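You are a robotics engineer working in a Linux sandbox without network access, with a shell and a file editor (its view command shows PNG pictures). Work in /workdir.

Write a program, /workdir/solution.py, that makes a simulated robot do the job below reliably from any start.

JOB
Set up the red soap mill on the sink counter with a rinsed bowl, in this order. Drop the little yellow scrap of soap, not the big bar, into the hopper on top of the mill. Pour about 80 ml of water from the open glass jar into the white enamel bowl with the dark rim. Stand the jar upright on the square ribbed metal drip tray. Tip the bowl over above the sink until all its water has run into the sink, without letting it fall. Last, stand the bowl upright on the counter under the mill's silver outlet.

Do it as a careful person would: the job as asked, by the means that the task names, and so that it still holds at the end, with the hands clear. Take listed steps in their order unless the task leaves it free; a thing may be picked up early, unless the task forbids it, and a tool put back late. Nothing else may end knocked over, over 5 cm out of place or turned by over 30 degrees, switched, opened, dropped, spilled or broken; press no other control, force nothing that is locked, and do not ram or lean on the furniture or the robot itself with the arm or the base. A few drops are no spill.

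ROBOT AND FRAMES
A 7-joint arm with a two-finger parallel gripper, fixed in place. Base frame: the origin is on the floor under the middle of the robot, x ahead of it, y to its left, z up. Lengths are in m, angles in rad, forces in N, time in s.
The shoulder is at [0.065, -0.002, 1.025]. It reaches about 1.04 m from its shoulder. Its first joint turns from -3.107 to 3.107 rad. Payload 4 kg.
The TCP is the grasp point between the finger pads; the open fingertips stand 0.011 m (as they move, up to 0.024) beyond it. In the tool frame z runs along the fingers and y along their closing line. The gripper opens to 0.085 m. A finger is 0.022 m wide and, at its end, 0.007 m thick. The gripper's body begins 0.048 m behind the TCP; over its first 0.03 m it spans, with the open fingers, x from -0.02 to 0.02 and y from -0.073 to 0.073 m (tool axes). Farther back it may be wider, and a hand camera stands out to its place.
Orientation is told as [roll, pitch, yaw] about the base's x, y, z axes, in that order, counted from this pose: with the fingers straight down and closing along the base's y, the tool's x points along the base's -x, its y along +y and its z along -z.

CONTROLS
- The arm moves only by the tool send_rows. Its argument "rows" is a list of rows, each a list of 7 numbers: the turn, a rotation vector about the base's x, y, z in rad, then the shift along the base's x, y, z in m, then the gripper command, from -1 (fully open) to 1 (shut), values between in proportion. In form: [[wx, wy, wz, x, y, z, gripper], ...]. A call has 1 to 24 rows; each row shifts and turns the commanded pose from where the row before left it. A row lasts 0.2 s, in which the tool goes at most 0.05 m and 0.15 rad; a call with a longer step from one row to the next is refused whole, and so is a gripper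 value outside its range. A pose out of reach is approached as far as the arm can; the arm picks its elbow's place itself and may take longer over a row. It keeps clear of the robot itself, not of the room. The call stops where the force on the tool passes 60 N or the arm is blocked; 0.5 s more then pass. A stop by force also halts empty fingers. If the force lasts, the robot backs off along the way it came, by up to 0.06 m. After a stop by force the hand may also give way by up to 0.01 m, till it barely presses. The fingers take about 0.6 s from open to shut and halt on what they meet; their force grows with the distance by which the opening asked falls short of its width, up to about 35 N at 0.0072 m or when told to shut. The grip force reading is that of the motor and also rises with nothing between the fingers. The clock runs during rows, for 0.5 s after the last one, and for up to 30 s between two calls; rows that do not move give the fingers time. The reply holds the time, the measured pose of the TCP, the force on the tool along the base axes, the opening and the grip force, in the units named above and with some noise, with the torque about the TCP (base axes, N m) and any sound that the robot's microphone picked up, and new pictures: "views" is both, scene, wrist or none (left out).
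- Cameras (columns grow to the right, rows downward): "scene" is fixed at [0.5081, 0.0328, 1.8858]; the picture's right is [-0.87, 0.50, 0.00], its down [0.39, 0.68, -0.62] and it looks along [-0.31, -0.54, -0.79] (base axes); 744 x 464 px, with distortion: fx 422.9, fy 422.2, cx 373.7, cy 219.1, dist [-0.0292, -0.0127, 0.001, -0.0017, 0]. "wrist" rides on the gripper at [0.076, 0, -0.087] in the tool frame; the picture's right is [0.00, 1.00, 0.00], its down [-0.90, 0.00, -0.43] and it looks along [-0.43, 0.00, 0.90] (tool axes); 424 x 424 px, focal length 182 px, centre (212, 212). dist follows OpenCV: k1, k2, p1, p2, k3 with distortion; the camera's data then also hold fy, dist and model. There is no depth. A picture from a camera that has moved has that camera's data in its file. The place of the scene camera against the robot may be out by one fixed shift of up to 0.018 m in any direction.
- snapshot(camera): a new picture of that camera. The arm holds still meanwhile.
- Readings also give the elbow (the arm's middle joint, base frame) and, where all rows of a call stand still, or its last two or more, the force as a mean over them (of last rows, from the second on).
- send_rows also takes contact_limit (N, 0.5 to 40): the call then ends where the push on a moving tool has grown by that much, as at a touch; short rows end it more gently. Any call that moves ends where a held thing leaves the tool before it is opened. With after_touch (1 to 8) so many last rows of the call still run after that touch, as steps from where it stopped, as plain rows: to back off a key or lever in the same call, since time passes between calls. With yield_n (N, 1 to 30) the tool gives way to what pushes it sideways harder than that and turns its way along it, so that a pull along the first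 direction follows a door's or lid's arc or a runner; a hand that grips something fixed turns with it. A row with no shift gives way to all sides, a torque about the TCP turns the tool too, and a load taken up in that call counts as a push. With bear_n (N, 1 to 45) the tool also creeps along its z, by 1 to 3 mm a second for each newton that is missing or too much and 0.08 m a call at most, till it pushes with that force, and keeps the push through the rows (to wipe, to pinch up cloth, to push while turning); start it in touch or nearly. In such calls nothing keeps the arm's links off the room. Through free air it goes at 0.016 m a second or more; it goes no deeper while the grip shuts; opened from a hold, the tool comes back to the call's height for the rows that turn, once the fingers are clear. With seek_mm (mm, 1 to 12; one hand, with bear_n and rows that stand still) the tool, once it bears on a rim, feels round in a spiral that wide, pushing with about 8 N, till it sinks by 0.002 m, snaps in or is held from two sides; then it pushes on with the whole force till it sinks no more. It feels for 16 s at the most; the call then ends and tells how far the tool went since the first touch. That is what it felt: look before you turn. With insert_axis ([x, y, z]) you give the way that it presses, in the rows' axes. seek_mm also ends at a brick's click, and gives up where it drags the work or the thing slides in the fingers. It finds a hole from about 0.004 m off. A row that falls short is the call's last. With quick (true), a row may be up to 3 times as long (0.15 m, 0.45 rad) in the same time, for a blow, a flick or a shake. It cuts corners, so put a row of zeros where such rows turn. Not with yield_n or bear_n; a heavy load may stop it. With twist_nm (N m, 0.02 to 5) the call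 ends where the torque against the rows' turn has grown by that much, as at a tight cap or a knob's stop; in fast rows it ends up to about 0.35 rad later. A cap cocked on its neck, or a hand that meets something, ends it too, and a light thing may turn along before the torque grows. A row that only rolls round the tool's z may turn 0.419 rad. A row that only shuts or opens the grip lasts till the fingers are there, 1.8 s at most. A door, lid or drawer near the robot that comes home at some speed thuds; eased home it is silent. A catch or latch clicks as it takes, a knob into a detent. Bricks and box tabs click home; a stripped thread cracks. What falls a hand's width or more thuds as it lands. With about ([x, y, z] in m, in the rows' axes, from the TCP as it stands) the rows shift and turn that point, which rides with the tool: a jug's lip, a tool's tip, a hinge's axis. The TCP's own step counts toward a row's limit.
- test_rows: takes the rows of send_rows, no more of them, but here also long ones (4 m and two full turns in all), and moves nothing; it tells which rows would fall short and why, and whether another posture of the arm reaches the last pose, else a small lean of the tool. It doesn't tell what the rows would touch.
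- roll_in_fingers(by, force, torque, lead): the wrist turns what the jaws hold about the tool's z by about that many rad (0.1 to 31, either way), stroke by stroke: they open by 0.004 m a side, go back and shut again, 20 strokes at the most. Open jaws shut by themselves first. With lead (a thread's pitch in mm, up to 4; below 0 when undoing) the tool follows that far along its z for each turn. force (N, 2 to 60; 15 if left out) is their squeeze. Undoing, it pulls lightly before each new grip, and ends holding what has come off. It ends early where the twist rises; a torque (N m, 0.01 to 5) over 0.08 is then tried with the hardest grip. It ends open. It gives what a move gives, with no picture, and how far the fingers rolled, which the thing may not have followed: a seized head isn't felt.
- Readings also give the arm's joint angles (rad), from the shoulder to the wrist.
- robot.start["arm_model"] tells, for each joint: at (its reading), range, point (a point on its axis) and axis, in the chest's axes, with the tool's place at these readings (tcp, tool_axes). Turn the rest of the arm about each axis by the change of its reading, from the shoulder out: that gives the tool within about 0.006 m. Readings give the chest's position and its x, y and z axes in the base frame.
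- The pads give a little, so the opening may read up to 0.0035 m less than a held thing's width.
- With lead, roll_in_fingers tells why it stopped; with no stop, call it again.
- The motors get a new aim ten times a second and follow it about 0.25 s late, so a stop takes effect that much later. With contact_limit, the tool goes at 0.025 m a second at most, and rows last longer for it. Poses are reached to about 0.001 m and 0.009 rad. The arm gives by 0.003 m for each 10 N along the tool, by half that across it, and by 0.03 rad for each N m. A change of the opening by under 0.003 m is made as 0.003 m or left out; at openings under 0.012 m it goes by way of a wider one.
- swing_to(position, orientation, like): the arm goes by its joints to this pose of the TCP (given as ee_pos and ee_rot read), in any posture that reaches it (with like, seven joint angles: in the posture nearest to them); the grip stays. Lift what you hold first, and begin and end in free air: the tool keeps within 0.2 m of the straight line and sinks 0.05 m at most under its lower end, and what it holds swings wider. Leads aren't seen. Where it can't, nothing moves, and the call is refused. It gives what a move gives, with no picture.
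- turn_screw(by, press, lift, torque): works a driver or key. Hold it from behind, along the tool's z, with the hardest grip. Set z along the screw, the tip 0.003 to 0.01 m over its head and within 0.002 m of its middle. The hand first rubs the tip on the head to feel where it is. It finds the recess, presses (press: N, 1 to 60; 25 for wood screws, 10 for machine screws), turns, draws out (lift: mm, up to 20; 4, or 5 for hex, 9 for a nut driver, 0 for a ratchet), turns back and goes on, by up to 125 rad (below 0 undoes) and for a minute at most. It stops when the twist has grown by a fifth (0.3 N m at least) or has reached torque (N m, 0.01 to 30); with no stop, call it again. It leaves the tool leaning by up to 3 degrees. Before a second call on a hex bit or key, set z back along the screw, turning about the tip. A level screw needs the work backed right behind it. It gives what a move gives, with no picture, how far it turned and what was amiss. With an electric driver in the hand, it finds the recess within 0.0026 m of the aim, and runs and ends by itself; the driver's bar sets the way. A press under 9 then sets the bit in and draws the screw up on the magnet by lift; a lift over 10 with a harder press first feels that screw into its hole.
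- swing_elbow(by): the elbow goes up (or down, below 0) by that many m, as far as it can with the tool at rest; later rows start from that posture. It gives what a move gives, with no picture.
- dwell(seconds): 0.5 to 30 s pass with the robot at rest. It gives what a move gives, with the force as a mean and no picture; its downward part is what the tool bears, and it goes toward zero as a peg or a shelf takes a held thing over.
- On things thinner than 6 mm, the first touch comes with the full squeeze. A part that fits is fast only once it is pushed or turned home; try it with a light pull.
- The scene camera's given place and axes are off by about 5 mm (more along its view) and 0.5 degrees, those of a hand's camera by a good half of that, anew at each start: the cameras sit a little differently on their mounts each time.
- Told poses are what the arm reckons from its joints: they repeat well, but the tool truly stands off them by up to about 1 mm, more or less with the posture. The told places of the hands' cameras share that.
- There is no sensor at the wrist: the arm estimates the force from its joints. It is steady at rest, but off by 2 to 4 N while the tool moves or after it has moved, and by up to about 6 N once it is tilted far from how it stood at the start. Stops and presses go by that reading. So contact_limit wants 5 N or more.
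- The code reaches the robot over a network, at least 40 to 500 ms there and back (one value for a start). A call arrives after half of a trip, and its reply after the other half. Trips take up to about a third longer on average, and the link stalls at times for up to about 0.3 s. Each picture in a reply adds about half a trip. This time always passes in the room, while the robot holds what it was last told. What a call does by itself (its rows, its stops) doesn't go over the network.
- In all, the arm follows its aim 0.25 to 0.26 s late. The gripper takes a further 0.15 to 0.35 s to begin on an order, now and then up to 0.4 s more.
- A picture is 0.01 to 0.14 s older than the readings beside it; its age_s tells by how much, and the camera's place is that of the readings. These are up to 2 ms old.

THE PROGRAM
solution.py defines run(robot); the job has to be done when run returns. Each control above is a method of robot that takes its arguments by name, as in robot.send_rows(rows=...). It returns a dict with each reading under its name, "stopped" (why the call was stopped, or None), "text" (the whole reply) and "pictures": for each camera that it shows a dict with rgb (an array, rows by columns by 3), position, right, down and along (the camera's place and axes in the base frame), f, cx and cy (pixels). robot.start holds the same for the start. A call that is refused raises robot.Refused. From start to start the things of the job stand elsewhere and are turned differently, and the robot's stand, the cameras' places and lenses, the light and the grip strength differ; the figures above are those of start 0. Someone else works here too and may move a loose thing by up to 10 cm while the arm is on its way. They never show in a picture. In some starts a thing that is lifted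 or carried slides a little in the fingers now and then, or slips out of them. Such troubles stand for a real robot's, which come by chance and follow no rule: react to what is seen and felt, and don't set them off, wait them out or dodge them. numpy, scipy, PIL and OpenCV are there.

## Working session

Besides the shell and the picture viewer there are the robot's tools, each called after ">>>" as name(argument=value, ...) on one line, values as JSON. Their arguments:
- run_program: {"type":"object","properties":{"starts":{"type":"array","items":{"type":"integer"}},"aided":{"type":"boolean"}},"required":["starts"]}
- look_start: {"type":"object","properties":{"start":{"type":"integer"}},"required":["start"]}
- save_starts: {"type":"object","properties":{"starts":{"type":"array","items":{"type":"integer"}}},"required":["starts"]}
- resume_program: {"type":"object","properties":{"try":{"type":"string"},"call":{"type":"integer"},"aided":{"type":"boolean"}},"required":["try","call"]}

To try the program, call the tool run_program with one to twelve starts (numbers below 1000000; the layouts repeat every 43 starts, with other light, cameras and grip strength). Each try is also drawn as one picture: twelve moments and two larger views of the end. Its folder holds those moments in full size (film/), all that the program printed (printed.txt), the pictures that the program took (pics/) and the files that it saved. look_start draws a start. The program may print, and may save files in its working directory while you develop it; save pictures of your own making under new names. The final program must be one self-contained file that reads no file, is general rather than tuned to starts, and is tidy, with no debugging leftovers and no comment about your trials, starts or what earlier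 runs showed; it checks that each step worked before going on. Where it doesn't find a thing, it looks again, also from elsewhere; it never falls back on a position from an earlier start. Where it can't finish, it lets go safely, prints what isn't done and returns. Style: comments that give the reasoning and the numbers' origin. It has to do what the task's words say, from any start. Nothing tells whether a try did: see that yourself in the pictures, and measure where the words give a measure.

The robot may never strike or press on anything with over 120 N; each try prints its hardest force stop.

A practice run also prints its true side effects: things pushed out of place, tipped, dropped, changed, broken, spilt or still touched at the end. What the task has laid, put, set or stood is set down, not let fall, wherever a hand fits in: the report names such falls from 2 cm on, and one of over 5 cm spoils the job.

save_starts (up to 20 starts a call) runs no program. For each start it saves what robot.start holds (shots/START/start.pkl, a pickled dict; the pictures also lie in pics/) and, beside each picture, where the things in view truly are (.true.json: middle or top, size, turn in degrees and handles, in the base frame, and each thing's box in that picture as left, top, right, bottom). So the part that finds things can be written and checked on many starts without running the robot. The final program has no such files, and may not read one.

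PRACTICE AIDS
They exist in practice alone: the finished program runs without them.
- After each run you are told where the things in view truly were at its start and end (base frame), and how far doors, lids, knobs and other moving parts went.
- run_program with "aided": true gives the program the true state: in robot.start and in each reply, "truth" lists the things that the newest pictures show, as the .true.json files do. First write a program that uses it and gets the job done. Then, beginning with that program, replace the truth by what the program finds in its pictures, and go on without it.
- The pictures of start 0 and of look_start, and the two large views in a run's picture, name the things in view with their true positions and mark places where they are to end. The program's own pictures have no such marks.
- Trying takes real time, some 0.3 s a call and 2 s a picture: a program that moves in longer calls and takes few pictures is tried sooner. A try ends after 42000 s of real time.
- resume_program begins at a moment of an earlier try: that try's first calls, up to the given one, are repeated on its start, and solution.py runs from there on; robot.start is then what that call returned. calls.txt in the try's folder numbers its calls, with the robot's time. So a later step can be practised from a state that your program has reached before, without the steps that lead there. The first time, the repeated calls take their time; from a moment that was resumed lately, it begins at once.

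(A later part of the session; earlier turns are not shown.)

```bash
cd /workdir && cat parts/d_steps.py parts/f_motion.py
```

```text
# ---------------------------------------------------------------------------------- the steps' ways

EVERY_15 = np.radians(np.arange(0, 360, 15))
EVERY_20 = np.radians(np.arange(0, 360, 20))
BOWL_OPENING = 0.04     # 18 mm of play on either side of the wall
HELD_WIDTH = {'soap': SOAP_SIZE[1], 'jar': 2 * JAR_R, 'bowl': 0.0065}
RELEASE_WIDTH = {'soap': 0.055, 'jar': OPEN, 'bowl': 0.03}
LOAD_RADIUS = {'soap': 0.03, 'jar': JAR_R, 'bowl': BOWL_R}
# Grips on the jar: the hand's dip in degrees, the height on the jar, the cost. For pouring, the camera
# has to see the water through the band of clear glass between the label and the thread ring. The
# other grips serve only to move the jar.
POURING_GRIPS = [(18, 0.09, 0), (18, 0.1, 0), (14, 0.105, 0.2), (22, 0.088, 0.2), (10, 0.115, 0.5)]
MOVING_GRIPS = [(18, 0.09, 0), (26, 0.11, 0), (10, 0.07, 0.3), (10, 0.1, 0.3), (45, 0.135, 0.3),
                (65, 0.143, 0.3), (80, 0.143, 0.3), (90, 0.143, 0.3)]
POUR_TILTS = np.radians([0, 20, 40, 55, 66, 78, 92])
TIP_TILTS = np.radians([0, 30, 60, 90, 120])


def lookouts(arm, places, target, earlier):
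    """Poses from which the wrist camera sees target clear of the fingers and of what stands
    about, and from another place than the earlier ones."""
    ways = Ways.one().fork(azimuth=EVERY_20, dip=np.radians([50, 65, 80]), far=[0.34, 0.42],
                           roll=[0, -0.6, 0.6])
    sight = pointing(ways.azimuth, ways.dip)[:, :, 2]
    camera = target - ways.far[:, None] * sight
    R = turn(ways.roll[:, None] * sight) @ pointing(ways.azimuth, ways.dip - CAMERA_DIP + 0.2)
    ways.cost = 0.5 * np.abs(ways.roll) + 1.5 * np.cos(ways.dip)
    for other in earlier:
        ways.cost = ways.cost + 4 * np.exp(-(norm(camera - other) / 0.17) ** 2)
    space = Space(arm, places)
    line = target + np.linspace(0.1, 1, 30)[:, None, None] * (camera - target)
    for solid in space.solids:
        if solid.name not in ('unseen', 'counter'):
            ways.cost = ways.cost + 2 * (solid.distance(line).min(0) < 0.005)
    ways.camera = camera
    return ways.posed(space, camera - R @ CAMERA_AT, R, swivels=(0, -40, 40))


def gripped(ways, place, axes):
    """Note how a thing with these axes at this place lies in the hand at the ways' grips."""
    ways.hold_p = apply(inverse(ways.grip_R), foot(place) - ways.grip_p)
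    ways.hold_R = inverse(ways.grip_R) @ axes
    return ways


def stand_off(p, R):
    """Back from a grip along the fingers. Going up from a high grip soon ends the arm's reach."""
    back = np.where((p[..., 2] > COUNTER_Z + 0.13) & (R[..., 2, 2] < -0.85), 0.06, 0.085)
    return p - back[..., None] * R[..., 2]


def lifted(ways, arm, places, name):
    """Go in from the stand-off, and lift. Just off the counter, a thing that stands against another
    is first drawn away from it, and fingers that lie under the mill are drawn out."""
    ways = ways.posed(Space(arm, places, ways.opening[0]), stand_off(ways.grip_p, ways.grip_R), ways.grip_R)
    ways = ways.straight(Space(arm, places, ways.opening[0], without=name), ways.grip_p, stride=0.012)
    space, balls = Space(arm, places, ways.size[0], load=name), LOAD_BALLS[name]
    shifts = np.vstack([np.zeros(3)] + [circle(r, 0, 24) for r in (0.006, 0.012, 0.018, 0.024)])
    centres = (foot(places[name]) + shifts)[:, None] + balls[:, :3]
    room = np.min([(solid.distance(centres + z * UP) - balls[:, 3]).min(1) for z in (0.005, LIFT)
                   for solid in space.solids if solid.name not in ('counter', 'tray')], 0)
    away = shifts[np.argmax(np.minimum(room, 0.008) - 0.1 * norm(shifts))]
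    ways = ways.straight(Space(arm, places, ways.size[0], without=name), ways.p + away + 0.005 * UP)
    ways.origin = np.arange(len(ways))
    ways = ways.fork(back=[0, 0.06], veer=[0, -0.45, 0.45])
    ways = ways[(ways.back > 0) | (ways.veer == 0)]
    ways.cost = ways.cost + 10 * ways.back
    drawn = apply(yawed(ways.veer), ways.back[:, None] * ways.R[:, :, 2] * [1, 1, 0])
    ways = ways.straight(space, ways.p - drawn, stride=0.012)
    ways = ways.straight(Space(arm, places, ways.size[0], load=name, rest='tray'),
                         ways.p + (LIFT - 0.005) * UP, stride=0.012)
    return picked(ways.best(len(ways), each=ways.origin[:, None]))


def picked(ways):
    """Keep the route so far (stand-off, grip, the way out) apart from what is planned after it."""
    ways.pick_p, ways.pick_R = ways.route_p, ways.route_R
    return ways.begin_route()


def soap_grips(arm, places):
    """Across the scrap's width or, if it lies too close to something for that, its length. The
    hand leans only about its closing line, so that both pads come down equally far."""
    place = places['soap']
    for quarter, opening, skews in ((0, 0.05, [0]), (0, 0.042, [0, -12, 12]), (1, 0.06, [0, -8, 8]),
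                                    (0, 0.058, [-20, 20, -30, 30])):
        ways = Ways.one(opening=opening, size=SOAP_SIZE[1 - quarter]).fork(
            half=[0, np.pi], skew=np.radians(skews), pitch=np.radians([90, 75, 60, 45, 35, 105, 120]))
        ways.cost = 0.8 * np.cos(ways.pitch) ** 2 + 3 * np.abs(ways.skew)
        along = place[2] + ways.half + ways.skew
        ways.grip_R = pointing(along + quarter * np.pi / 2, ways.pitch)
        # The pads' lowest corner ends 1.5 mm over the counter, their lower part beside the middle.
        tip, cos, sin = fingertip(ways.size), np.cos(ways.pitch), np.sin(ways.pitch)
        ways.grip_p = foot(place) - apply(ways.grip_R, vec(-0.008 * cos, 0, tip - 0.005))
        ways.grip_p[:, 2] = COUNTER_Z + 0.0015 + tip * sin + 0.011 * np.abs(cos)
        ways = gripped(ways, place, yawed(along))
        try:
            ways = ways.posed(Space(arm, places, opening), stand_off(ways.grip_p, ways.grip_R), ways.grip_R)
            ways = ways.straight(Space(arm, places, opening, without='soap'), ways.grip_p, stride=0.008)
            return picked(ways.straight(Space(arm, places, ways.size[0], without='soap'), ways.route_p[:, 0]))
        except Failed:
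            continue
    raise Failed('there is no clear grip on the soap')


def soap_drops(ways, arm, places, width):
    """Over the hopper, turned so that the scrap's shadow fits well into the opening."""
    mill = places['mill']
    ways = ways.fork(azimuth=EVERY_15, pitch=np.radians(np.arange(10, 91, 10)))
    R = pointing(mill[2] + ways.azimuth, ways.pitch)
    # The scrap's corners are rounded by about 2 mm.
    corners = grid((-0.018, 0.018), (-0.012, 0.012), (-0.005, 0.005)) @ inverse(R @ ways.hold_R)
    spare = (HOPPER_HALF - np.abs(corners @ yawed(mill[2]))[..., :2].max(1)).min(1)
    middle = apply(R, ways.hold_p + ways.hold_R[:, :, 2] * SOAP_SIZE[2] / 2)
    pad = fingertip(width) * np.sin(ways.pitch) + 0.011 * np.cos(ways.pitch)
    height = np.maximum(pad + 0.008, 0.002 - middle[:, 2] - corners[..., 2].min(1))
    ways.drop_p, ways.drop_R = vec(mill[0] - middle[:, 0], mill[1] - middle[:, 1], HOPPER_Z + height), R
    ways.cost = ways.cost + (np.maximum(0.009 - spare, 0) / 0.003) ** 2
    ways = ways.keep(spare > 0.002)
    space = Space(arm, places, width + 0.02, load='soap', rest='mill')
    ways = ways.posed(space, ways.drop_p + 0.04 * UP, ways.drop_R)
    return ways.straight(space, ways.drop_p, stride=0.01)


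def jar_grips(arm, places, styles=POURING_GRIPS):
    place = places['jar']
    ways = Ways.one(opening=OPEN, size=HELD_WIDTH['jar']).fork(azimuth=EVERY_15, style=range(len(styles)))
    ways.pitch, ways.height, ways.cost = np.array(styles)[ways.style.astype(int)].T
    ways.grip_R = pointing(ways.azimuth, np.radians(ways.pitch))
    ways.grip_p = foot(place) + ways.height[:, None] * UP
    return lifted(gripped(ways, place, yawed(ways.azimuth)), arm, places, 'jar')


def tilted(ways, tilt, lip, lip_r, lip_h):
    """The tool's pose with the load tilted toward ways.toward and its lip's low point at lip."""
    lean = turn(np.reshape(tilt, (-1, 1)) * heading(ways.toward + np.pi / 2))
    return ways.tool_for(lip - apply(lean, lip_r * heading(ways.toward) + lip_h * UP),
                         lean @ yawed(ways.facing))


def pour_pose(ways, bowl, tilt):
    """Upright, the jar hangs beside the bowl. As it tilts its lip comes in and down, to 20 mm short
    of the bowl's middle and about 35 mm over the rim; the stream carries a little forward."""
    short = np.interp(tilt, POUR_TILTS[[0, 2, 3]], [0.085, 0.035, 0.02])
    height = np.interp(tilt, POUR_TILTS, [0.2, 0.19, 0.162, 0.128, 0.106, 0.095, 0.095])
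    lip = foot(bowl) - short * heading(ways.toward) + (height + ways.higher[:, None]) * UP
    return tilted(ways, tilt, lip, JAR_LIP_R, JAR_H)


def pours(ways, arm, places, count):
    """Carry the jar beside the bowl and roll it sideways, so that it lies on a finger."""
    space = Space(arm, places, HELD_WIDTH['jar'], load='jar')
    ways = ways.fork(toward=EVERY_20, side=[1, -1], higher=[0, 0.02])
    ways.facing = ways.toward + ways.side * np.pi / 2
    swing = np.abs(wrap(ways.facing - bearing(ways.load_pose()[1][:, :, 0])))
    ways.cost = ways.cost + 25 * ways.higher + 0.3 * swing
    ways = ways.keep(swing < 2.2)
    for tilt in POUR_TILTS[[0, -1]]:
        ways = ways.reachable(space, *pour_pose(ways, places['bowl'], tilt))
    ways = ways.promising(count, each=np.c_[ways.q, ways.side])
    ways = ways.carried(space, *pour_pose(ways, places['bowl'], 0))
    return there_and_back(ways, space, lambda w, tilt: pour_pose(w, places['bowl'], tilt), POUR_TILTS[1:])


def there_and_back(ways, space, pose_at, tilts):
    """Keep those ways from whose end the load can be tilted; they come back to where they were."""
    trial = ways[:]
    trial.index = np.arange(len(ways))
    for tilt in tilts:
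        trial = trial.straight(space, *pose_at(trial, tilt), stride=0.015)
    ways = ways[trial.index]
    ways.cost = ways.cost + 0.5 * (trial.cost - ways.cost)
    return ways


def set_downs(ways, arm, places, load, count, rest='counter'):
    """Carry the load to over ways.spot, facing ways.facing, lower it, open and draw back."""
    space = Space(arm, places, HELD_WIDTH[load], load=load, rest=rest)
    swing = np.abs(wrap(ways.facing - bearing(ways.load_pose()[1][:, :, 0])))
    ways.cost = ways.cost + 0.2 * swing
    ways = ways.keep(swing < 2.6)
    ways = ways.reachable(space, *ways.tool_for(ways.spot, yawed(ways.facing)))
    ways = ways.promising(count, each=np.c_[ways.q, ways.facing])
    ways = ways.carried(space, *ways.tool_for(ways.spot + (LIFT - 0.005) * UP, yawed(ways.facing)))
    ways = ways.straight(space, ways.p - (LIFT - 0.005) * UP, stride=0.01)
    return ways.straight(Space(arm, places, RELEASE_WIDTH[load], without=load),
                         stand_off(ways.p, ways.R), stride=0.012)


def tray_stands(ways, arm, places, count):
    """As near the tray's middle as the filter's spout above it lets the camera come; 30 mm off
    the middle the foot is still 10 mm inside the rim."""
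    ways = ways.fork(facing=EVERY_15, dx=[0, -0.028, 0.028], dy=[0, -0.028, 0.028])
    ways.spot = to_world(places['tray'], vec(ways.dx, ways.dy, COUNTER_Z + TRAY_FLOOR))
    ways.cost = ways.cost + 20 * np.hypot(ways.dx, ways.dy)
    return set_downs(ways, arm, places, 'jar', count, rest='tray')


def bowl_grips(arm, places):
    """By the wall, one finger inside, the pads along the wall's lean and 27 mm down it: deep
    enough to bear the bowl's lever, and still above the water."""
    place = places['bowl']
    ways = Ways.one(opening=BOWL_OPENING, size=HELD_WIDTH['bowl']).fork(
        at=EVERY_20, camera=[1, -1], pitch=np.radians([90, 70, 110]))
    ways.cost = 5 * np.cos(ways.pitch) ** 2
    wall = yawed(ways.at) @ turn([0, BOWL_FLARE, 0])
    ways.grip_R = wall @ pointing(ways.camera * np.pi / 2, ways.pitch)
    rim = foot(place) + (BOWL_R - 0.001) * heading(ways.at) + BOWL_H * UP
    ways.grip_p = rim - 0.003 * wall[:, :, 2]
    return lifted(gripped(ways, place, yawed(ways.at)), arm, places, 'bowl')


def tip_pose(ways, room, tilt):
    """The bowl turns about the point of its rim that the water leaves by, which sinks a little."""
    height = COUNTER_Z + np.interp(tilt, TIP_TILTS[[0, 2, 3]], [BOWL_H + LIFT, 0.085, 0.05])
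    return tilted(ways, tilt, to_world(room, vec(ways.sink_x, ways.sink_y, height)), BOWL_R, BOWL_H)


def tips(ways, arm, places, count):
    """Carry the bowl over the basin, which spans x = +-0.22 and y = 0.13 to 0.49, and tip it away
    from the fingers so that they stay dry. The lip stays 9 cm or more inside the basin."""
    space = Space(arm, places, HELD_WIDTH['bowl'], load='bowl')
    ways = ways.fork(facing=EVERY_20, sink_x=[0.11, 0.04, -0.1], sink_y=[0.23, 0.28], off=[0, -0.7, 0.7])
    ways.toward = ways.facing + np.pi + ways.off
    swing = np.abs(wrap(ways.facing - bearing(ways.load_pose()[1][:, :, 0])))
    # The water runs on ahead of the lip, and the bowl behind it shall be over the basin too.
    for ahead in (0.06, -BOWL_R):
        x, y, _ = (vec(ways.sink_x, ways.sink_y, 0) + ahead * heading(ways.toward - places['room'][2])).T
        ways.cost = ways.cost + 30 * np.maximum(np.maximum(np.abs(x) - 0.15, 0.2 - y), 0)
    ways.cost = ways.cost + 0.2 * swing + 0.8 * np.abs(ways.off)
    ways = ways.keep(swing < 2.6).best(40 * count)
    for tilt in TIP_TILTS[[0, -1]]:
        ways = ways.reachable(space, *tip_pose(ways, places['room'], tilt))
    ways = ways.promising(count, each=np.c_[ways.q, ways.facing])
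    ways = ways.carried(space, *tip_pose(ways, places['room'], 0))
    return there_and_back(ways, space, lambda w, tilt: tip_pose(w, places['room'], tilt), TIP_TILTS[1:])


def outlet_spot(places):
    return to_world(places['mill'], [OUTLET_X, 0, COUNTER_Z])


def outlet_stands(ways, arm, places, count):
    ways = ways.fork(facing=EVERY_15)
    ways.spot = np.tile(outlet_spot(places), (len(ways), 1))
    return set_downs(ways, arm, places, 'bowl', count)


def varied(ways, count):
    """The best of the ways, as unlike in their grips as they can be."""
    ways.outlook = np.zeros(len(ways))
    return ways.promising(count, each=np.c_[ways.grip_R[:, :, 2], ways.flip])


def jar_ways(arm, places):
    """Grips on the jar from which the pour and the tray can both be reached."""
    ways = pours(varied(jar_grips(arm, places), 60), arm, places, 300)
    return tray_stands(varied(ways, 30), arm, places, 200)


def bowl_ways(arm, places):
    """Grips on the bowl from which the sink and the mill can both be reached."""
    ways = tips(varied(bowl_grips(arm, places), 50), arm, places, 300)
    return outlet_stands(varied(ways, 40), arm, places, 200)


def spot_stands(ways, arm, places, name, spot):
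    ways = ways.fork(facing=EVERY_15)
    ways.spot = np.tile(foot(spot), (len(ways), 1))
    return set_downs(ways, arm, places, name, 150)


def free_spots(arm, places, name, count, near):
    """Spots on the counter beside the sink with much room round them, 8 cm or more apart."""
    spots = to_world(places['room'], grid(np.arange(0.34, 0.86, 0.02), np.arange(0.08, 0.3, 0.02),
                                          [COUNTER_Z + 0.01]))
    solids = [solid for other, place in places.items() if other not in ('room', name)
              for solid in thing_solids(other, place)]
    room = np.min([solid.distance(spots + z * UP) for solid in solids for z in (0, 0.13)], 0)
    merit = np.minimum(room, 0.16) - 0.05 * norm(spots - near)
    merit[room < LOAD_RADIUS[name] + 0.02] = -np.inf
    for _ in range(count):
        if np.isfinite(merit.max()):
            spot = spots[np.argmax(merit)]
            merit[norm(spots - spot) < 0.08] = -np.inf
            yield vec(spot[0], spot[1], 0)


def clearing(arm, places, wanted, names):
    """Which of these things to move, to which spot and by which grips, so that the wanted step
    finds a way."""
    for name in names:
        for spot in free_spots(arm, places, name, 5, foot(places[name])):
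            def ways(arm, places):
                grips = jar_grips(arm, places, MOVING_GRIPS) if name == 'jar' else bowl_grips(arm, places)
                return spot_stands(varied(grips, 30), arm, places, name, spot)
            try:
                ways(arm, places)
                wanted(arm, {**places, name: spot})
                return name, spot, ways
            except Failed:
                continue
    raise Failed('things stand too close for the hand, and there is no way to make room')
# ---------------------------------------------------------------------------------- moving

ROW_TIME = 0.2


def eased(count):
    """Count shares of a way, the last one whole, with a soft start and end."""
    return (1 - np.cos(np.linspace(0, np.pi, count + 1)[1:])) / 2


class Motion:
    """Sends moves to the robot and keeps its last readings."""

    def __init__(self, robot):
        self.robot, self.arm = robot, Arm(robot.start)
        self.rng = np.random.default_rng(0)
        self.grip = -1.0
        self.note(robot.start)

    def note(self, reply):
        self.q, self.p = np.array(reply['joint angles']), np.array(reply['ee_pos'])
        self.R = Rotation.from_euler('xyz', reply['ee_rot']).as_matrix() @ TOOL_DOWN
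        self.width = reply['width']
        return reply.get('stopped')

    def send(self, rows, **options):
        """Tells why the robot stopped early, or None."""
        rows = np.c_[rows, np.full(len(rows), self.grip)]
        for first in range(0, len(rows), 24):
            stopped = self.note(self.robot.send_rows(rows=rows[first:first + 24].tolist(), **options))
            if stopped:
                return stopped
        return None

    def through(self, ps, Rs, **options):
        """Through these poses, a row for each."""
        ps, Rs = np.vstack([self.p, ps]), np.concatenate([[self.R], Rs])
        stopped = self.send(np.c_[turn_between(Rs[:-1], Rs[1:]), np.diff(ps, axis=0)], **options)
        if not stopped and (norm(self.p - ps[-1]) > 0.008 or norm(turn_between(self.R, Rs[-1])) > 0.06):
            return 'the arm fell short'
        return stopped

    def glide(self, ps, Rs, speed=0.16, spin=0.55, **options):
        """Through these poses, starting and ending softly so that water doesn't slosh."""
        ps, Rs = np.vstack([self.p, ps]), np.concatenate([[self.R], np.reshape(Rs, (-1, 3, 3))])
        spans = np.maximum(norm(np.diff(ps, axis=0)) / speed, norm(turn_between(Rs[:-1], Rs[1:])) / spin)
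        times = np.r_[0, np.cumsum(spans + 1e-6)]
        at = times[-1] * eased(int(times[-1] * np.pi / 2 / ROW_TIME) + 2)
        return self.through(np.stack([np.interp(at, times, column) for column in ps.T], 1),
                            Slerp(times, Rotation.from_matrix(Rs))(at).as_matrix(), **options)

    def go(self, ps, Rs, **options):
        stopped = self.glide(ps, Rs, **options)
        if stopped:
            raise Failed(f'a move was stopped ({stopped})')

    def follow(self, ps, Rs, **options):
        """Along a route, with a halt at each corner so that none is cut."""
        for p, R in zip(ps, Rs):
            if norm(p - self.p) > 0.0015 or norm(turn_between(self.R, R)) > 0.012:
                self.go(p, R, **options)

    def swing(self, space, end, hold):
        """By the joints to a posture. Tells whether there was a clear way."""
        for direct in (True, False, False):
            vias = plan_swing(space, self.q, end, hold, self.rng, direct)
            if vias is None:
                return False
            try:
                for via in vias:
                    for q in swing_legs(self.arm, self.q, via):
                        self.swing_leg(q)
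                return True
            except self.robot.Refused:
                continue
        return False

    def swing_leg(self, q):
        p, R, _, _ = self.arm.forward(q[None])
        angles = Rotation.from_matrix(R[0] @ TOOL_DOWN).as_euler('xyz')
        stopped = self.note(self.robot.swing_to(position=p[0].tolist(), orientation=angles.tolist(),
                                                like=q.tolist()))
        if stopped or np.abs(self.q - q).max() > 0.2:
            raise Failed(f'a swing ended elsewhere ({stopped})')

    def open_to(self, width):
        self.grip = float(np.clip(1 - 2 * width / OPEN, -1, 1))
        self.send(np.zeros((4, 6)))

    def wait(self, seconds):
        self.note(self.robot.dwell(seconds=seconds))
```

```bash
cd /workdir && cat parts/e_see.py parts/g_eyes.py
```

```text
# ---------------------------------------------------------------------------------- pictures

class View:
    """A picture with its camera. Colours are taken as differences of logarithms and only ever
    compared across an edge, so exposure and colour cast drop out."""

    def __init__(self, picture, robot_balls, mount=np.zeros(6)):
        """mount: the camera's shift and turn from its given place, in its own axes."""
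        axes = np.array([picture[key] for key in ('right', 'down', 'along')]).T
        self.position, self.axes = picture['position'] + axes @ mount[:3], axes @ turn(mount[3:])
        self.f = np.float32([picture['f'], picture.get('fy', picture['f'])])
        self.centre = np.float32([picture['cx'], picture['cy']]) - 0.5
        rgb = np.float32(picture['rgb'])
        if 'dist' in picture:
            K = np.array([[self.f[0], 0, self.centre[0]], [0, self.f[1], self.centre[1]], [0, 0, 1]])
            maps = cv2.initUndistortRectifyMap(K, np.array(picture['dist']), None, K, rgb.shape[1::-1],
                                               cv2.CV_32FC1)
            rgb = cv2.remap(rgb, *maps, cv2.INTER_CUBIC, borderMode=cv2.BORDER_REPLICATE).clip(0)
        r, g, b = np.log(rgb + 15).transpose(2, 0, 1)   # the 15 quiets the grain in dark parts
        self.colours = {'red': r - g, 'blue': b - r, 'yellow': g - b - np.abs(r - g),
                        'green': g - (r + b) / 2, 'dark': -(r + g + b) / 3}
        # Dark, with thin glints filled in: the tray's rim and ribs shine.
        self.colours['matt'] = cv2.morphologyEx(self.colours['dark'], cv2.MORPH_CLOSE,
                                                cv2.getStructuringElement(cv2.MORPH_ELLIPSE, (9, 9)))
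        self.blurred = {}
        self.robot = np.zeros(r.shape, np.uint8)
        for *centre, radius in robot_balls:
            outline = self.project(centre + radius * BALL)
            if norm(centre - self.position) > radius + 0.01 and np.abs(outline).max() < 5000:
                cv2.fillConvexPoly(self.robot, cv2.convexHull(np.int32(outline)), 1)

    def pixel(self, point):
        """What a pixel spans at that distance."""
        return norm(point - self.position) / self.f[0]

    def project(self, points):
        """Pixels of points; those behind the camera come out far off the picture."""
        local = np.float32(points - self.position) @ np.float32(self.axes)
        return local[..., :2] / np.maximum(local[..., 2:], 1e-4) * self.f + self.centre

    def sample(self, colour, blur, points):
        """NaN off the picture, and for shades of grey on the robot, which is itself black and white."""
        if (colour, blur) not in self.blurred:
            image = cv2.GaussianBlur(self.colours[colour], (0, 0), blur)
            self.blurred[colour, blur] = np.where(self.robot * (colour in ('dark', 'matt')), np.nan, image)
        pixels = self.project(points).reshape(len(points), -1, 2).clip(-9, 9999)
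        return cv2.remap(self.blurred[colour, blur], pixels, None, cv2.INTER_LINEAR,
                         borderValue=np.nan).reshape(points.shape[:-1])

    def shows(self, points, solids):
        """Which points lie in the picture with neither the robot nor a solid before them."""
        free = np.isfinite(self.sample('dark', 1, points))
        line = points + np.linspace(0.02, 0.98, 50)[:, None, None] * (self.position - points)
        for solid in solids:
            free &= solid.distance(line).min(0) > 0
        return free


BALL = np.vstack([circle(np.sqrt(1 - z * z), z, 10) for z in (-0.92, -0.55, 0, 0.55, 0.92)])


def slab(x, y, z, chamfer=0.0):
    """Corners of a box with these half sizes in x and y, between the heights z."""
    return np.vstack([grid((-x, x), (chamfer - y, y - chamfer), z),
                      grid((chamfer - x, x - chamfer), (-y, y), z)])


def upright(x, radius, z):
    return np.vstack([circle(radius, height, 24) for height in z]) + [x, 0, 0]


def lying(x, radius, z):
    return upright(0, radius, x)[:, ::-1] + z * UP


class Hull:
    """A convex part, known by its corners, that has more of a colour than what lies round it.
    step: the contrast that counts as a clear edge."""

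    def __init__(self, colour, step, corners):
        self.colour, self.step, self.corners = colour, step, corners

    def sides(self, eye, centre):
        """The sides of the outline as seen from eye: their ends, and the outward normals of the
        planes through them and the eye."""
        rays = self.corners - eye
        sight = (centre - eye) / norm(centre - eye)
        across = np.linalg.svd([sight])[2][1:]
        flat = rays @ across.T / np.maximum(rays @ sight, 1e-3)[:, None]
        a = self.corners[cv2.convexHull(np.float32(1000 * flat), returnPoints=False).ravel()]
        b = np.roll(a, -1, 0)
        normals = np.cross(a - eye, b - eye)
        normals *= (np.sign(normals @ (eye - self.corners.mean(0))) / (norm(normals) + 1e-12))[:, None]
        return a, b, normals

    def probes(self, eye, angle, others, count):
        a, b, normals = self.sides(eye, self.corners.mean(0))
        ends = np.cumsum(norm(np.cross(a - eye, b - eye)) + 1e-12)
        at = (np.arange(count) + 0.5) / count * ends[-1]
        side = np.searchsorted(ends, at)
        share = (ends[side] - at) / np.diff(np.r_[0, ends])[side]
        points = b[side] + share[:, None] * (a - b)[side]
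        gap = angle * norm(points - eye)[:, None] * normals[side]
        free = np.ones(count, bool)
        for other in others:        # no edge shows where parts overlap
            free &= ((points + gap - eye) @ other.sides(eye, other.corners.mean(0))[2].T).max(1) > 0
        return np.array([[points - gap], [points + gap]])[:, :, free]


class Ring:
    """A level ring of round section. It has to stand out from both its sides; if it is shiny, it
    may do so either way."""

    def __init__(self, colour, step, radius, height, thickness, shiny=False):
        self.colour, self.step, self.shiny = colour, step, shiny
        self.radius, self.height, self.half = radius, height, thickness / 2

    def probes(self, eye, angle, others, count):
        points = circle(self.radius, self.height, count)
        across = np.cross(np.cross(UP, points), points - eye)
        across = np.array([across, -across]) / norm(across)[:, None]
        gap = angle * norm(points - eye)[:, None]
        return points + across * np.array([np.maximum(self.half - gap, 0), self.half + gap])[:, None]


class Lines:
    """Straight edges (from, to, toward the darker side), whatever the view."""

    def __init__(self, step, edges):
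        self.colour, self.step, self.edges = 'dark', step, np.array(edges, float)

    def probes(self, eye, angle, others, count):
        a, b, toward = self.edges.transpose(1, 0, 2)
        ends = np.cumsum(norm(b - a))
        at = (np.arange(count) + 0.5) / count * ends[-1]
        side = np.searchsorted(ends, at)
        points = b[side] + ((ends[side] - at) / norm(b - a)[side])[:, None] * (a - b)[side]
        across = np.cross((b - a)[side], points - eye)
        across *= (np.sign((across * toward[side]).sum(1)) / norm(across))[:, None]
        gap = angle * norm(points - eye)[:, None] * across
        return np.array([[points + gap], [points - gap]])


def level_edges(corners, closed, side):
    """Edges along corners in the counter's plane, darker on their left (side 1) or right (-1)."""
    a = np.c_[corners, np.zeros(len(corners))]
    return [(p, q, side * np.cross(UP, q - p)) for p, q in zip(a, np.roll(a, -1, 0) if closed else a[1:])]


# What the things look like, from their foot. The parts' sizes were fitted to close-up pictures.
SHAPES = {
    'soap': [Hull('yellow', 0.17, slab(0.0192, 0.0122, (0.0036, 0.0098), 0.0035))],
    'jar': [Ring('yellow', 0.08, JAR_RING_R, JAR_RING_H, 0.0033),
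            Ring('dark', 0.2, JAR_RING_R, JAR_RING_H, 0.0033, shiny=True),
            Hull('green', 0.025, upright(0, JAR_R, (0.002, 0.138)))],      # the glass tints a little
    'bowl': [Ring('dark', 0.3, BOWL_R, BOWL_H + 0.0004, 0.004),
             Ring('blue', 0.08, BOWL_R, BOWL_H + 0.0004, 0.004)],
    'tray': [Hull('matt', 0.3, slab(0.0835, 0.0835, (0, 0.0128), 0.0064))],
    'pusher': [Hull('dark', 0.8, slab(0.0252, 0.0181, (0, 0.0214))),
               Hull('red', 0.5, upright(0, 0.013, (0.0624, 0.079)))],
    'mill': [Hull('red', 0.5, slab(0.0311, 0.0242, (0.15, 0.2174))),       # hopper
             Hull('red', 0.5, lying((-0.043, 0.047), 0.0352, 0.145)),      # drum
             Hull('red', 0.5, upright(0.024, 0.019, (0.01, 0.12))),        # column
             Hull('red', 0.5, upright(0.0305, 0.0488, (0, 0.0117))),       # foot
             Hull(None, 0, lying((-0.082, -0.043), 0.037, 0.145))],        # outlet
    'room': [Lines(0.25, level_edges([(-0.6, 0), (1.047, 0), (1.047, 0.5)], False, -1)
                   + level_edges([(-0.2695, 0.091), (0.2695, 0.091), (0.2695, 0.5995), (-0.2695, 0.5995)],
                                 True, 1))],
    # The tips and the far edges of the open pads, in the tool frame.
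    'pads': [Lines(0.5, [np.array(edge) * [1, side, 1] for side in (1, -1) for edge in (
        [(0.006, 0.0426, 0.0108), (-0.006, 0.0426, 0.0108), (0, 0, -1)],
        [(-0.011, 0.0426, 0.005), (-0.011, 0.0426, -0.023), (1, 0, 0)])])],
}


class Match:
    """Tells how well a shape fits a view, for poses near a given one: by the contrast between
    points gap pixels inside and outside its outline, from 0 (no edge) to nearly 1."""

    def __init__(self, view, shape, p, R, gap, count=48):
        self.view, self.blur, self.parts = view, round(0.5 * gap + 0.1, 1), []
        eye = (view.position - p) @ R
        for part in shape:
            if part.colour:
                others = [other for other in shape if isinstance(other, Hull) and other is not part
                          and other.colour in (part.colour, None)]
                probes = part.probes(eye, gap / view.f[0], others, count)
                if probes.size:
                    self.parts.append((part, np.float32(probes)))

    def edges(self, p, R):
        """For poses p, R: each probe's share."""
        found = []
        for part, probes in self.parts:
            points = np.float32(p)[:, None] + probes.reshape(-1, 3) @ np.float32(inverse(R))
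            values = self.view.sample(part.colour, self.blur, points).reshape(len(p), *probes.shape[:-1])
            contrast = (values[:, 0] - values[:, 1]) / part.step
            if isinstance(part, Ring) and part.shiny:
                contrast *= np.sign(contrast[:, :1])
            contrast = contrast.min(1)
            found.append(np.tanh(np.nan_to_num(contrast).clip(-0.1)))
        return np.hstack(found) if found else np.zeros((len(p), 1))

    def __call__(self, p, R):
        return self.edges(p, R).mean(1)

    def shown(self, p, R, solids):
        """Which probes should show at this pose."""
        if not self.parts:
            return np.zeros(1, bool)
        return self.view.shows(p + np.vstack([probes[0, 0] for _, probes in self.parts]) @ R.T, solids)


def climb(score, mean, spread, count=160, rounds=5):
    """The cross-entropy method: try values at random, narrow down on the best eighth, repeat."""
    rng, root = np.random.default_rng(0), np.diag(spread)
    for _ in range(rounds):
        tries = np.vstack([mean, mean + rng.standard_normal((count, len(mean))) @ root.T])
        best = tries[np.argsort(-score(tries), kind='stable')[:20]]
        weights = np.log(20.5 / np.arange(1, 21))
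        mean = np.average(best, 0, weights)
        root = 1.3 * np.linalg.cholesky(np.cov(best.T, aweights=weights) + np.diag(spread * 0.01 + 1e-9) ** 2)
    return mean


def standing(places):
    """The feet and axes of things at these places (x, y, yaw, height over the counter)."""
    return vec(places[..., 0], places[..., 1], COUNTER_Z + places[..., 3]), yawed(places[..., 2])


# For each thing: the height at which it shows most, its radius if its turn matters, and the score
# needed to find it anew. What is expected at a place is confirmed by half that score.
LOOKS = {'mill': (0.13, 0.05, 0.7), 'tray': (0.006, 0.1, 0.62), 'bowl': (BOWL_H, np.inf, 0.35),
         'jar': (JAR_RING_H, np.inf, 0.33), 'soap': (0.006, 0.015, 0.6), 'pusher': (0.03, 0.02, 0.55)}


class Sighting:
    """The best fit of a standing thing near a rough place: place, score (over the part of its
    outline that should show) and error (how far off it could be and fit nearly as well)."""

    def __init__(self, view, name, place, solids, base=0.0):
        height, radius, self.needed = LOOKS[name]
        pixel = view.pixel(foot(place) + height * UP)
        fit = np.r_[place, base]
        # The cameras' errors are taken up by letting the thing float by a millimetre or two.
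        for gap in (max(3, 0.004 / pixel), max(1.6, 0.0012 / pixel)):
            match = Match(view, SHAPES[name], *standing(fit), gap)
            fit = climb(lambda fits: match(*standing(fits)) - ((fits[:, 3] - base) / 0.02) ** 2,
                        fit, gap * pixel * np.array([1, 1, 1 / radius, 0.3]))
        shown = match.shown(*standing(fit), solids)
        self.place = fit[:3]
        self.score = match.edges(*standing(fit[None]))[0, shown].sum() / max(shown.sum(), 0.6 * len(shown))
        far, angle, z = grid(0.0007 * 1.35 ** np.arange(13), EVERY_20, [-0.0015, 0, 0.0015]).T
        scores = match.edges(*standing(fit + np.c_[far[:, None] * heading(angle), z]))[:, shown].sum(1)
        slack = 0.1 if name == 'tray' else 0.2      # the tray's long plain edges score more evenly
        self.error = far[scores >= scores.max() - slack * abs(scores.max())].max()


def leads(view, name, tiles, turns):
    """Rough places where a thing may stand on these 10 cm tiles, turned by one of turns against
    its tile: the six likeliest."""
    found = []
    for tile in tiles:
        middle = foot(tile) + LOOKS[name][0] * UP
        if not view.shows(middle + circle(0.05, 0, 8), []).any():
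            continue
        spacing = max(2 * view.pixel(middle), 0.003)
        steps = np.arange(spacing / 2 - 0.05, 0.05, spacing)
        feet = to_world(tile, grid(steps, steps, [COUNTER_Z]))
        for yaw in tile[2] + np.radians(turns):
            match = Match(view, SHAPES[name], foot(tile), yawed(yaw), spacing / view.pixel(middle), 20)
            scores = match(feet, yawed([yaw]))
            found.append((-scores.max(), *feet[np.argmax(scores), :2], yaw))
    return [np.array(lead[1:]) for lead in sorted(found)[:6]]


def fit_room(views, mill, gaps):
    """The mill is screwed to the counter, so it is fitted together with the counter's edges, which
    give its turn far better than it does alone. Returns the score and both places."""
    def places(mills):
        return {'mill': mills, 'room': mills - apply(yawed(mills[..., 2]), MILL_AT)}

    def score(mills):
        at = places(mills)
        return sum(match(foot(at[name]), yawed(mills[:, 2])) for name, match in matches)

    for gap in gaps:
        matches = [(name, Match(view, SHAPES[name], foot(place), yawed(place[2]), gap, count))
                   for (name, place), count in zip(places(mill).items(), (24, 150)) for view in views]
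        mill = climb(score, mill, gap * np.array([0.002, 0.002, 0.01]), count=250)
    return score(mill[None])[0], places(mill)


def mount_from(sights, doubt, gaps):
    """How a camera sits on its mount, from (view, shape, p, R) of shapes whose poses are known.
    doubt: how far it may be off, in m and rad."""
    mount, doubt = np.zeros(6), np.repeat(doubt, 3)
    for gap in gaps:
        matches = [(view, Match(view, shape, p, R, gap), p, R) for view, shape, p, R in sights]

        def score(mounts):
            total = 0
            for view, match, p, R in matches:   # moving the camera is moving the shape the other way
                back = view.axes @ turn(-mounts[:, 3:]) @ view.axes.T
                total += match(view.position + apply(back, p - view.position - mounts[:, :3] @ view.axes.T), back @ R)
            return total / len(matches) - 0.005 * ((mounts / doubt) ** 2).sum(1)

        mount = climb(score, mount, doubt * gap / gaps[0], count=300, rounds=6)
    return mount


# ---------------------------------------------------------------------------------- the eyes

class Eyes:
    """Keeps places, where the things stand, up to date from the pictures."""

    def __init__(self, robot, motion):
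        self.robot, self.motion = robot, motion
        self.places, self.errors = {}, {}
        self.mounts = {'wrist': np.zeros(6)}
        self.first_looks = []

    def snapshot(self, camera):
        return self.robot.snapshot(camera=camera)['pictures'][camera]

    def view(self, camera, picture=None, load_balls=np.zeros((0, 4))):
        balls = np.vstack([self.motion.arm.balls(self.motion.q, self.motion.width), load_balls])
        return View(picture or self.snapshot(camera), balls, self.mounts.get(camera, np.zeros(6)))

    def find_room(self, pictures):
        """Look for the mill in the reddest places within the arm's reach. Tells whether it is there."""
        views = [self.view(camera, picture) for camera, picture in pictures.items()]
        tiles = grid(np.arange(-1, 1.01, 0.03), np.arange(-1, 1.01, 0.03), [0])
        tiles = tiles[(norm(tiles) > 0.3) & (norm(tiles) < 1.05)]
        tiles[:, 2] = bearing(tiles)
        fits = []
        for view in views:
            red = np.nan_to_num(view.sample('red', 3, foot(tiles) + 0.18 * UP))
            # The robot stands before the counter, which rules out half of the turns.
            fits += [fit_room(views, lead, (12, 6, 3))
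                     for lead in leads(view, 'mill', tiles[np.argsort(-red)[:25]], range(-150, 0, 20))]
        score, places = max(fits, key=lambda fit: fit[0], default=(0, None))
        if score > LOOKS['mill'][2]:
            self.places.update(places)
        return 'room' in self.places

    def calibrate_wrist(self, picture):
        """The open pads tell how the wrist camera sits; its pictures then give the room."""
        motion = self.motion
        self.first_looks.append((picture, motion.p, motion.R, motion.arm.balls(motion.q, motion.width)))
        self.mounts['wrist'] = mount = mount_from(
            [(View(picture, []), SHAPES['pads'], p, R) for picture, p, R, _ in self.first_looks],
            (0.0025, 0.003), (6, 3, 1.5))
        if 'room' in self.places:
            views = [View(picture, balls, mount) for picture, _, _, balls in self.first_looks]
            self.places.update(fit_room(views, self.places['mill'], (8, 4, 2, 1.5))[1])

    def look(self, cameras, names, load_balls):
        pictures = {camera: self.snapshot(camera) for camera in cameras
                    if camera == 'wrist' or len(self.first_looks) >= 2}
        if len(self.first_looks) < 3:
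            self.calibrate_wrist(pictures['wrist'])
        if 'scene' in pictures and 'scene' not in self.mounts:
            # The scene camera is set right by what the wrist camera has found.
            view = self.view('scene', pictures['scene'])
            self.mounts['scene'] = mount_from(
                [(view, SHAPES[name], foot(place), yawed(place[2])) for name, place in self.places.items()],
                (0.012, 0.008), (8, 4, 2, 1.5))
        views = [self.view(camera, picture, load_balls) for camera, picture in pictures.items()]
        for name in names:
            solids = [solid for other, place in self.places.items() if other != name
                      for solid in (room_solids(place) if other == 'room' else thing_solids(other, place))
                      if solid.name not in ('counter', 'drawers', 'tray')]
            if name not in self.places:
                self.find(name, views, solids)
                continue
            view = self.check(name, views, solids)
            # From afar the glass may be too faint to see: that alone doesn't mean that it has gone.
            if view and not self.find(name, views, solids) and (
                    name != 'jar' or view.pixel(foot(self.places[name])) < 0.0018):
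                del self.places[name]

    def check(self, name, views, solids):
        """Check a thing in the sharpest view that should show it; return that view if it doesn't."""
        place = self.places[name]
        on_tray = name != 'tray' and 'tray' in self.places and norm(place[:2] - self.places['tray'][:2]) < TRAY_HALF
        p, R = standing(np.r_[place, on_tray * TRAY_FLOOR])
        for view in sorted(views, key=lambda view: view.pixel(p)):
            # Seen at less than 20 degrees, things hide each other and their distance is unsure.
            # Of the bowl's rim a short arc is enough, and from the pouring hand no more shows.
            if ((view.position - p)[2] > 0.34 * norm(view.position - p)
                    and Match(view, SHAPES[name], p, R, 2).shown(p, R, solids).mean()
                    > (0.28 if name == 'bowl' else 0.55)):
                seen = Sighting(view, name, place, solids, on_tray * TRAY_FLOOR)
                moved = norm(seen.place[:2] - place[:2]) > seen.error + self.errors[name] + 0.002
                if seen.score < seen.needed * (1 if moved else 0.55):
                    return view
                if moved or seen.error <= self.errors[name]:
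                    self.note(name, seen.place, seen.error)
                break
        return None

    def find(self, name, views, solids):
        """Search the counter between the sink and its right end, short of the ledge with the big bar."""
        room = self.places['room']
        tiles = to_world(room, grid(np.arange(0.3, 1, 0.1), np.arange(0.05, 0.5 if name == 'tray' else 0.4, 0.1),
                                    [0])) + [0, 0, room[2]]
        turns = {'soap': range(0, 180, 45), 'pusher': range(0, 180, 45), 'tray': range(0, 90, 15)}.get(name, [0])
        for view in views:
            sightings = [Sighting(view, name, lead, solids) for lead in leads(view, name, tiles, turns)]
            for seen in sorted(sightings, key=lambda seen: -seen.score):
                if (seen.score > seen.needed and seen.error < 0.009
                        and norm(tiles[:, :2] - seen.place[:2]).min() < 0.072):
                    self.note(name, seen.place, seen.error)
                    return True
        return False

    def note(self, name, place, error):
        self.places[name], self.errors[name] = place, error

    def in_hand(self, view, name, hold_p, hold_R):
        """How the load lies in the hand, or None if it isn't seen there. Between flat pads it can
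        mostly slide along them and turn about their closing line."""
        p, R = self.motion.p, self.motion.R
        doubt = np.array([0.008, 0.002, 0.008, 0.05 if name == 'bowl' else 0.005, 0.15, 0.005])

        def holds(slips):
            spin = turn(slips[..., 3:])
            return slips[..., :3] + apply(spin, hold_p), spin @ hold_R

        def poses(slips):
            at, axes = holds(slips)
            return p + at @ R.T, R @ axes

        def fitted(stages):
            slip = np.zeros(6)
            for gap, share, count in stages:
                match = Match(view, SHAPES[name], *poses(slip), max(gap / pixel, 1.6))
                slip = climb(lambda slips: match(*poses(slips)) - 0.03 * np.log1p(norm(4 * slips / doubt) ** 2),
                             slip, share * doubt, count)
            shown = match.shown(*poses(slip), [])
            return match.edges(*poses(slip[None]))[0, shown].sum() / max(shown.sum(), 0.4 * len(shown)), slip

        # Near where it was, and far and wide; the latter has to fit clearly better to be believed.
        pixel = view.pixel(p + R @ (hold_p + LOOKS[name][0] * hold_R[:, 2]))
        stages = [(0.004, 1, 1500), (0.002, 0.25, 300), (0.0008, 0.1, 300)]
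        near, wide = fitted(stages[1:]), fitted(stages)
        score, slip = wide if wide[0] > 1.1 * near[0] else near
        return holds(slip) if score > LOOKS[name][2] else None

    def water_level(self, view, hold_p, hold_R, low, high):
        """The water's height in the held, upright jar if it shows between low and high, else None.
        Its surface is a disc that is bluest at the meniscus. Going up the far wall, the level is
        where the blue has begun to fall off, whether label or counter lies behind."""
        p, axis = self.motion.p + self.motion.R @ hold_p, self.motion.R @ hold_R[:, 2]
        levels = np.arange(low - 0.012, high + 0.006, 0.00025)
        arc = WATER_R * heading(bearing(p - view.position) + np.linspace(-0.7, 0.7, 29))
        blue = gaussian_filter1d(np.median(view.sample('blue', 0.5, p + levels[:, None, None] * axis + arc), 1), 2)
        humps = [i for i in find_peaks(blue, prominence=0.006)[0] if blue[i:i + 36].min() < blue[i] - 0.03]
        if not humps:
            return None
        top = max(humps, key=lambda i: blue[i])
        level = levels[top + np.argmax(blue[top:] < blue[top] - 0.02)]
        return level if low < level < high else None

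    def soap_in_hopper(self):
        """Yellow shows in the hopper's opening (the empty one is red and grey), and none on its rim."""
        view = self.view('wrist')
        flat = grid(np.linspace(-1.1, 1.1, 23), np.linspace(-1.1, 1.1, 23))
        points = to_world(self.places['mill'], vec(*(flat * HOPPER_HALF).T, HOPPER_Z))
        yellow = view.sample('yellow', 1, points) > np.median(view.colours['yellow']) + 0.07
        out = np.abs(flat).max(1)
        return yellow[out < 0.95].mean() > 0.03 and yellow[out > 1.05].mean() < 0.12
```

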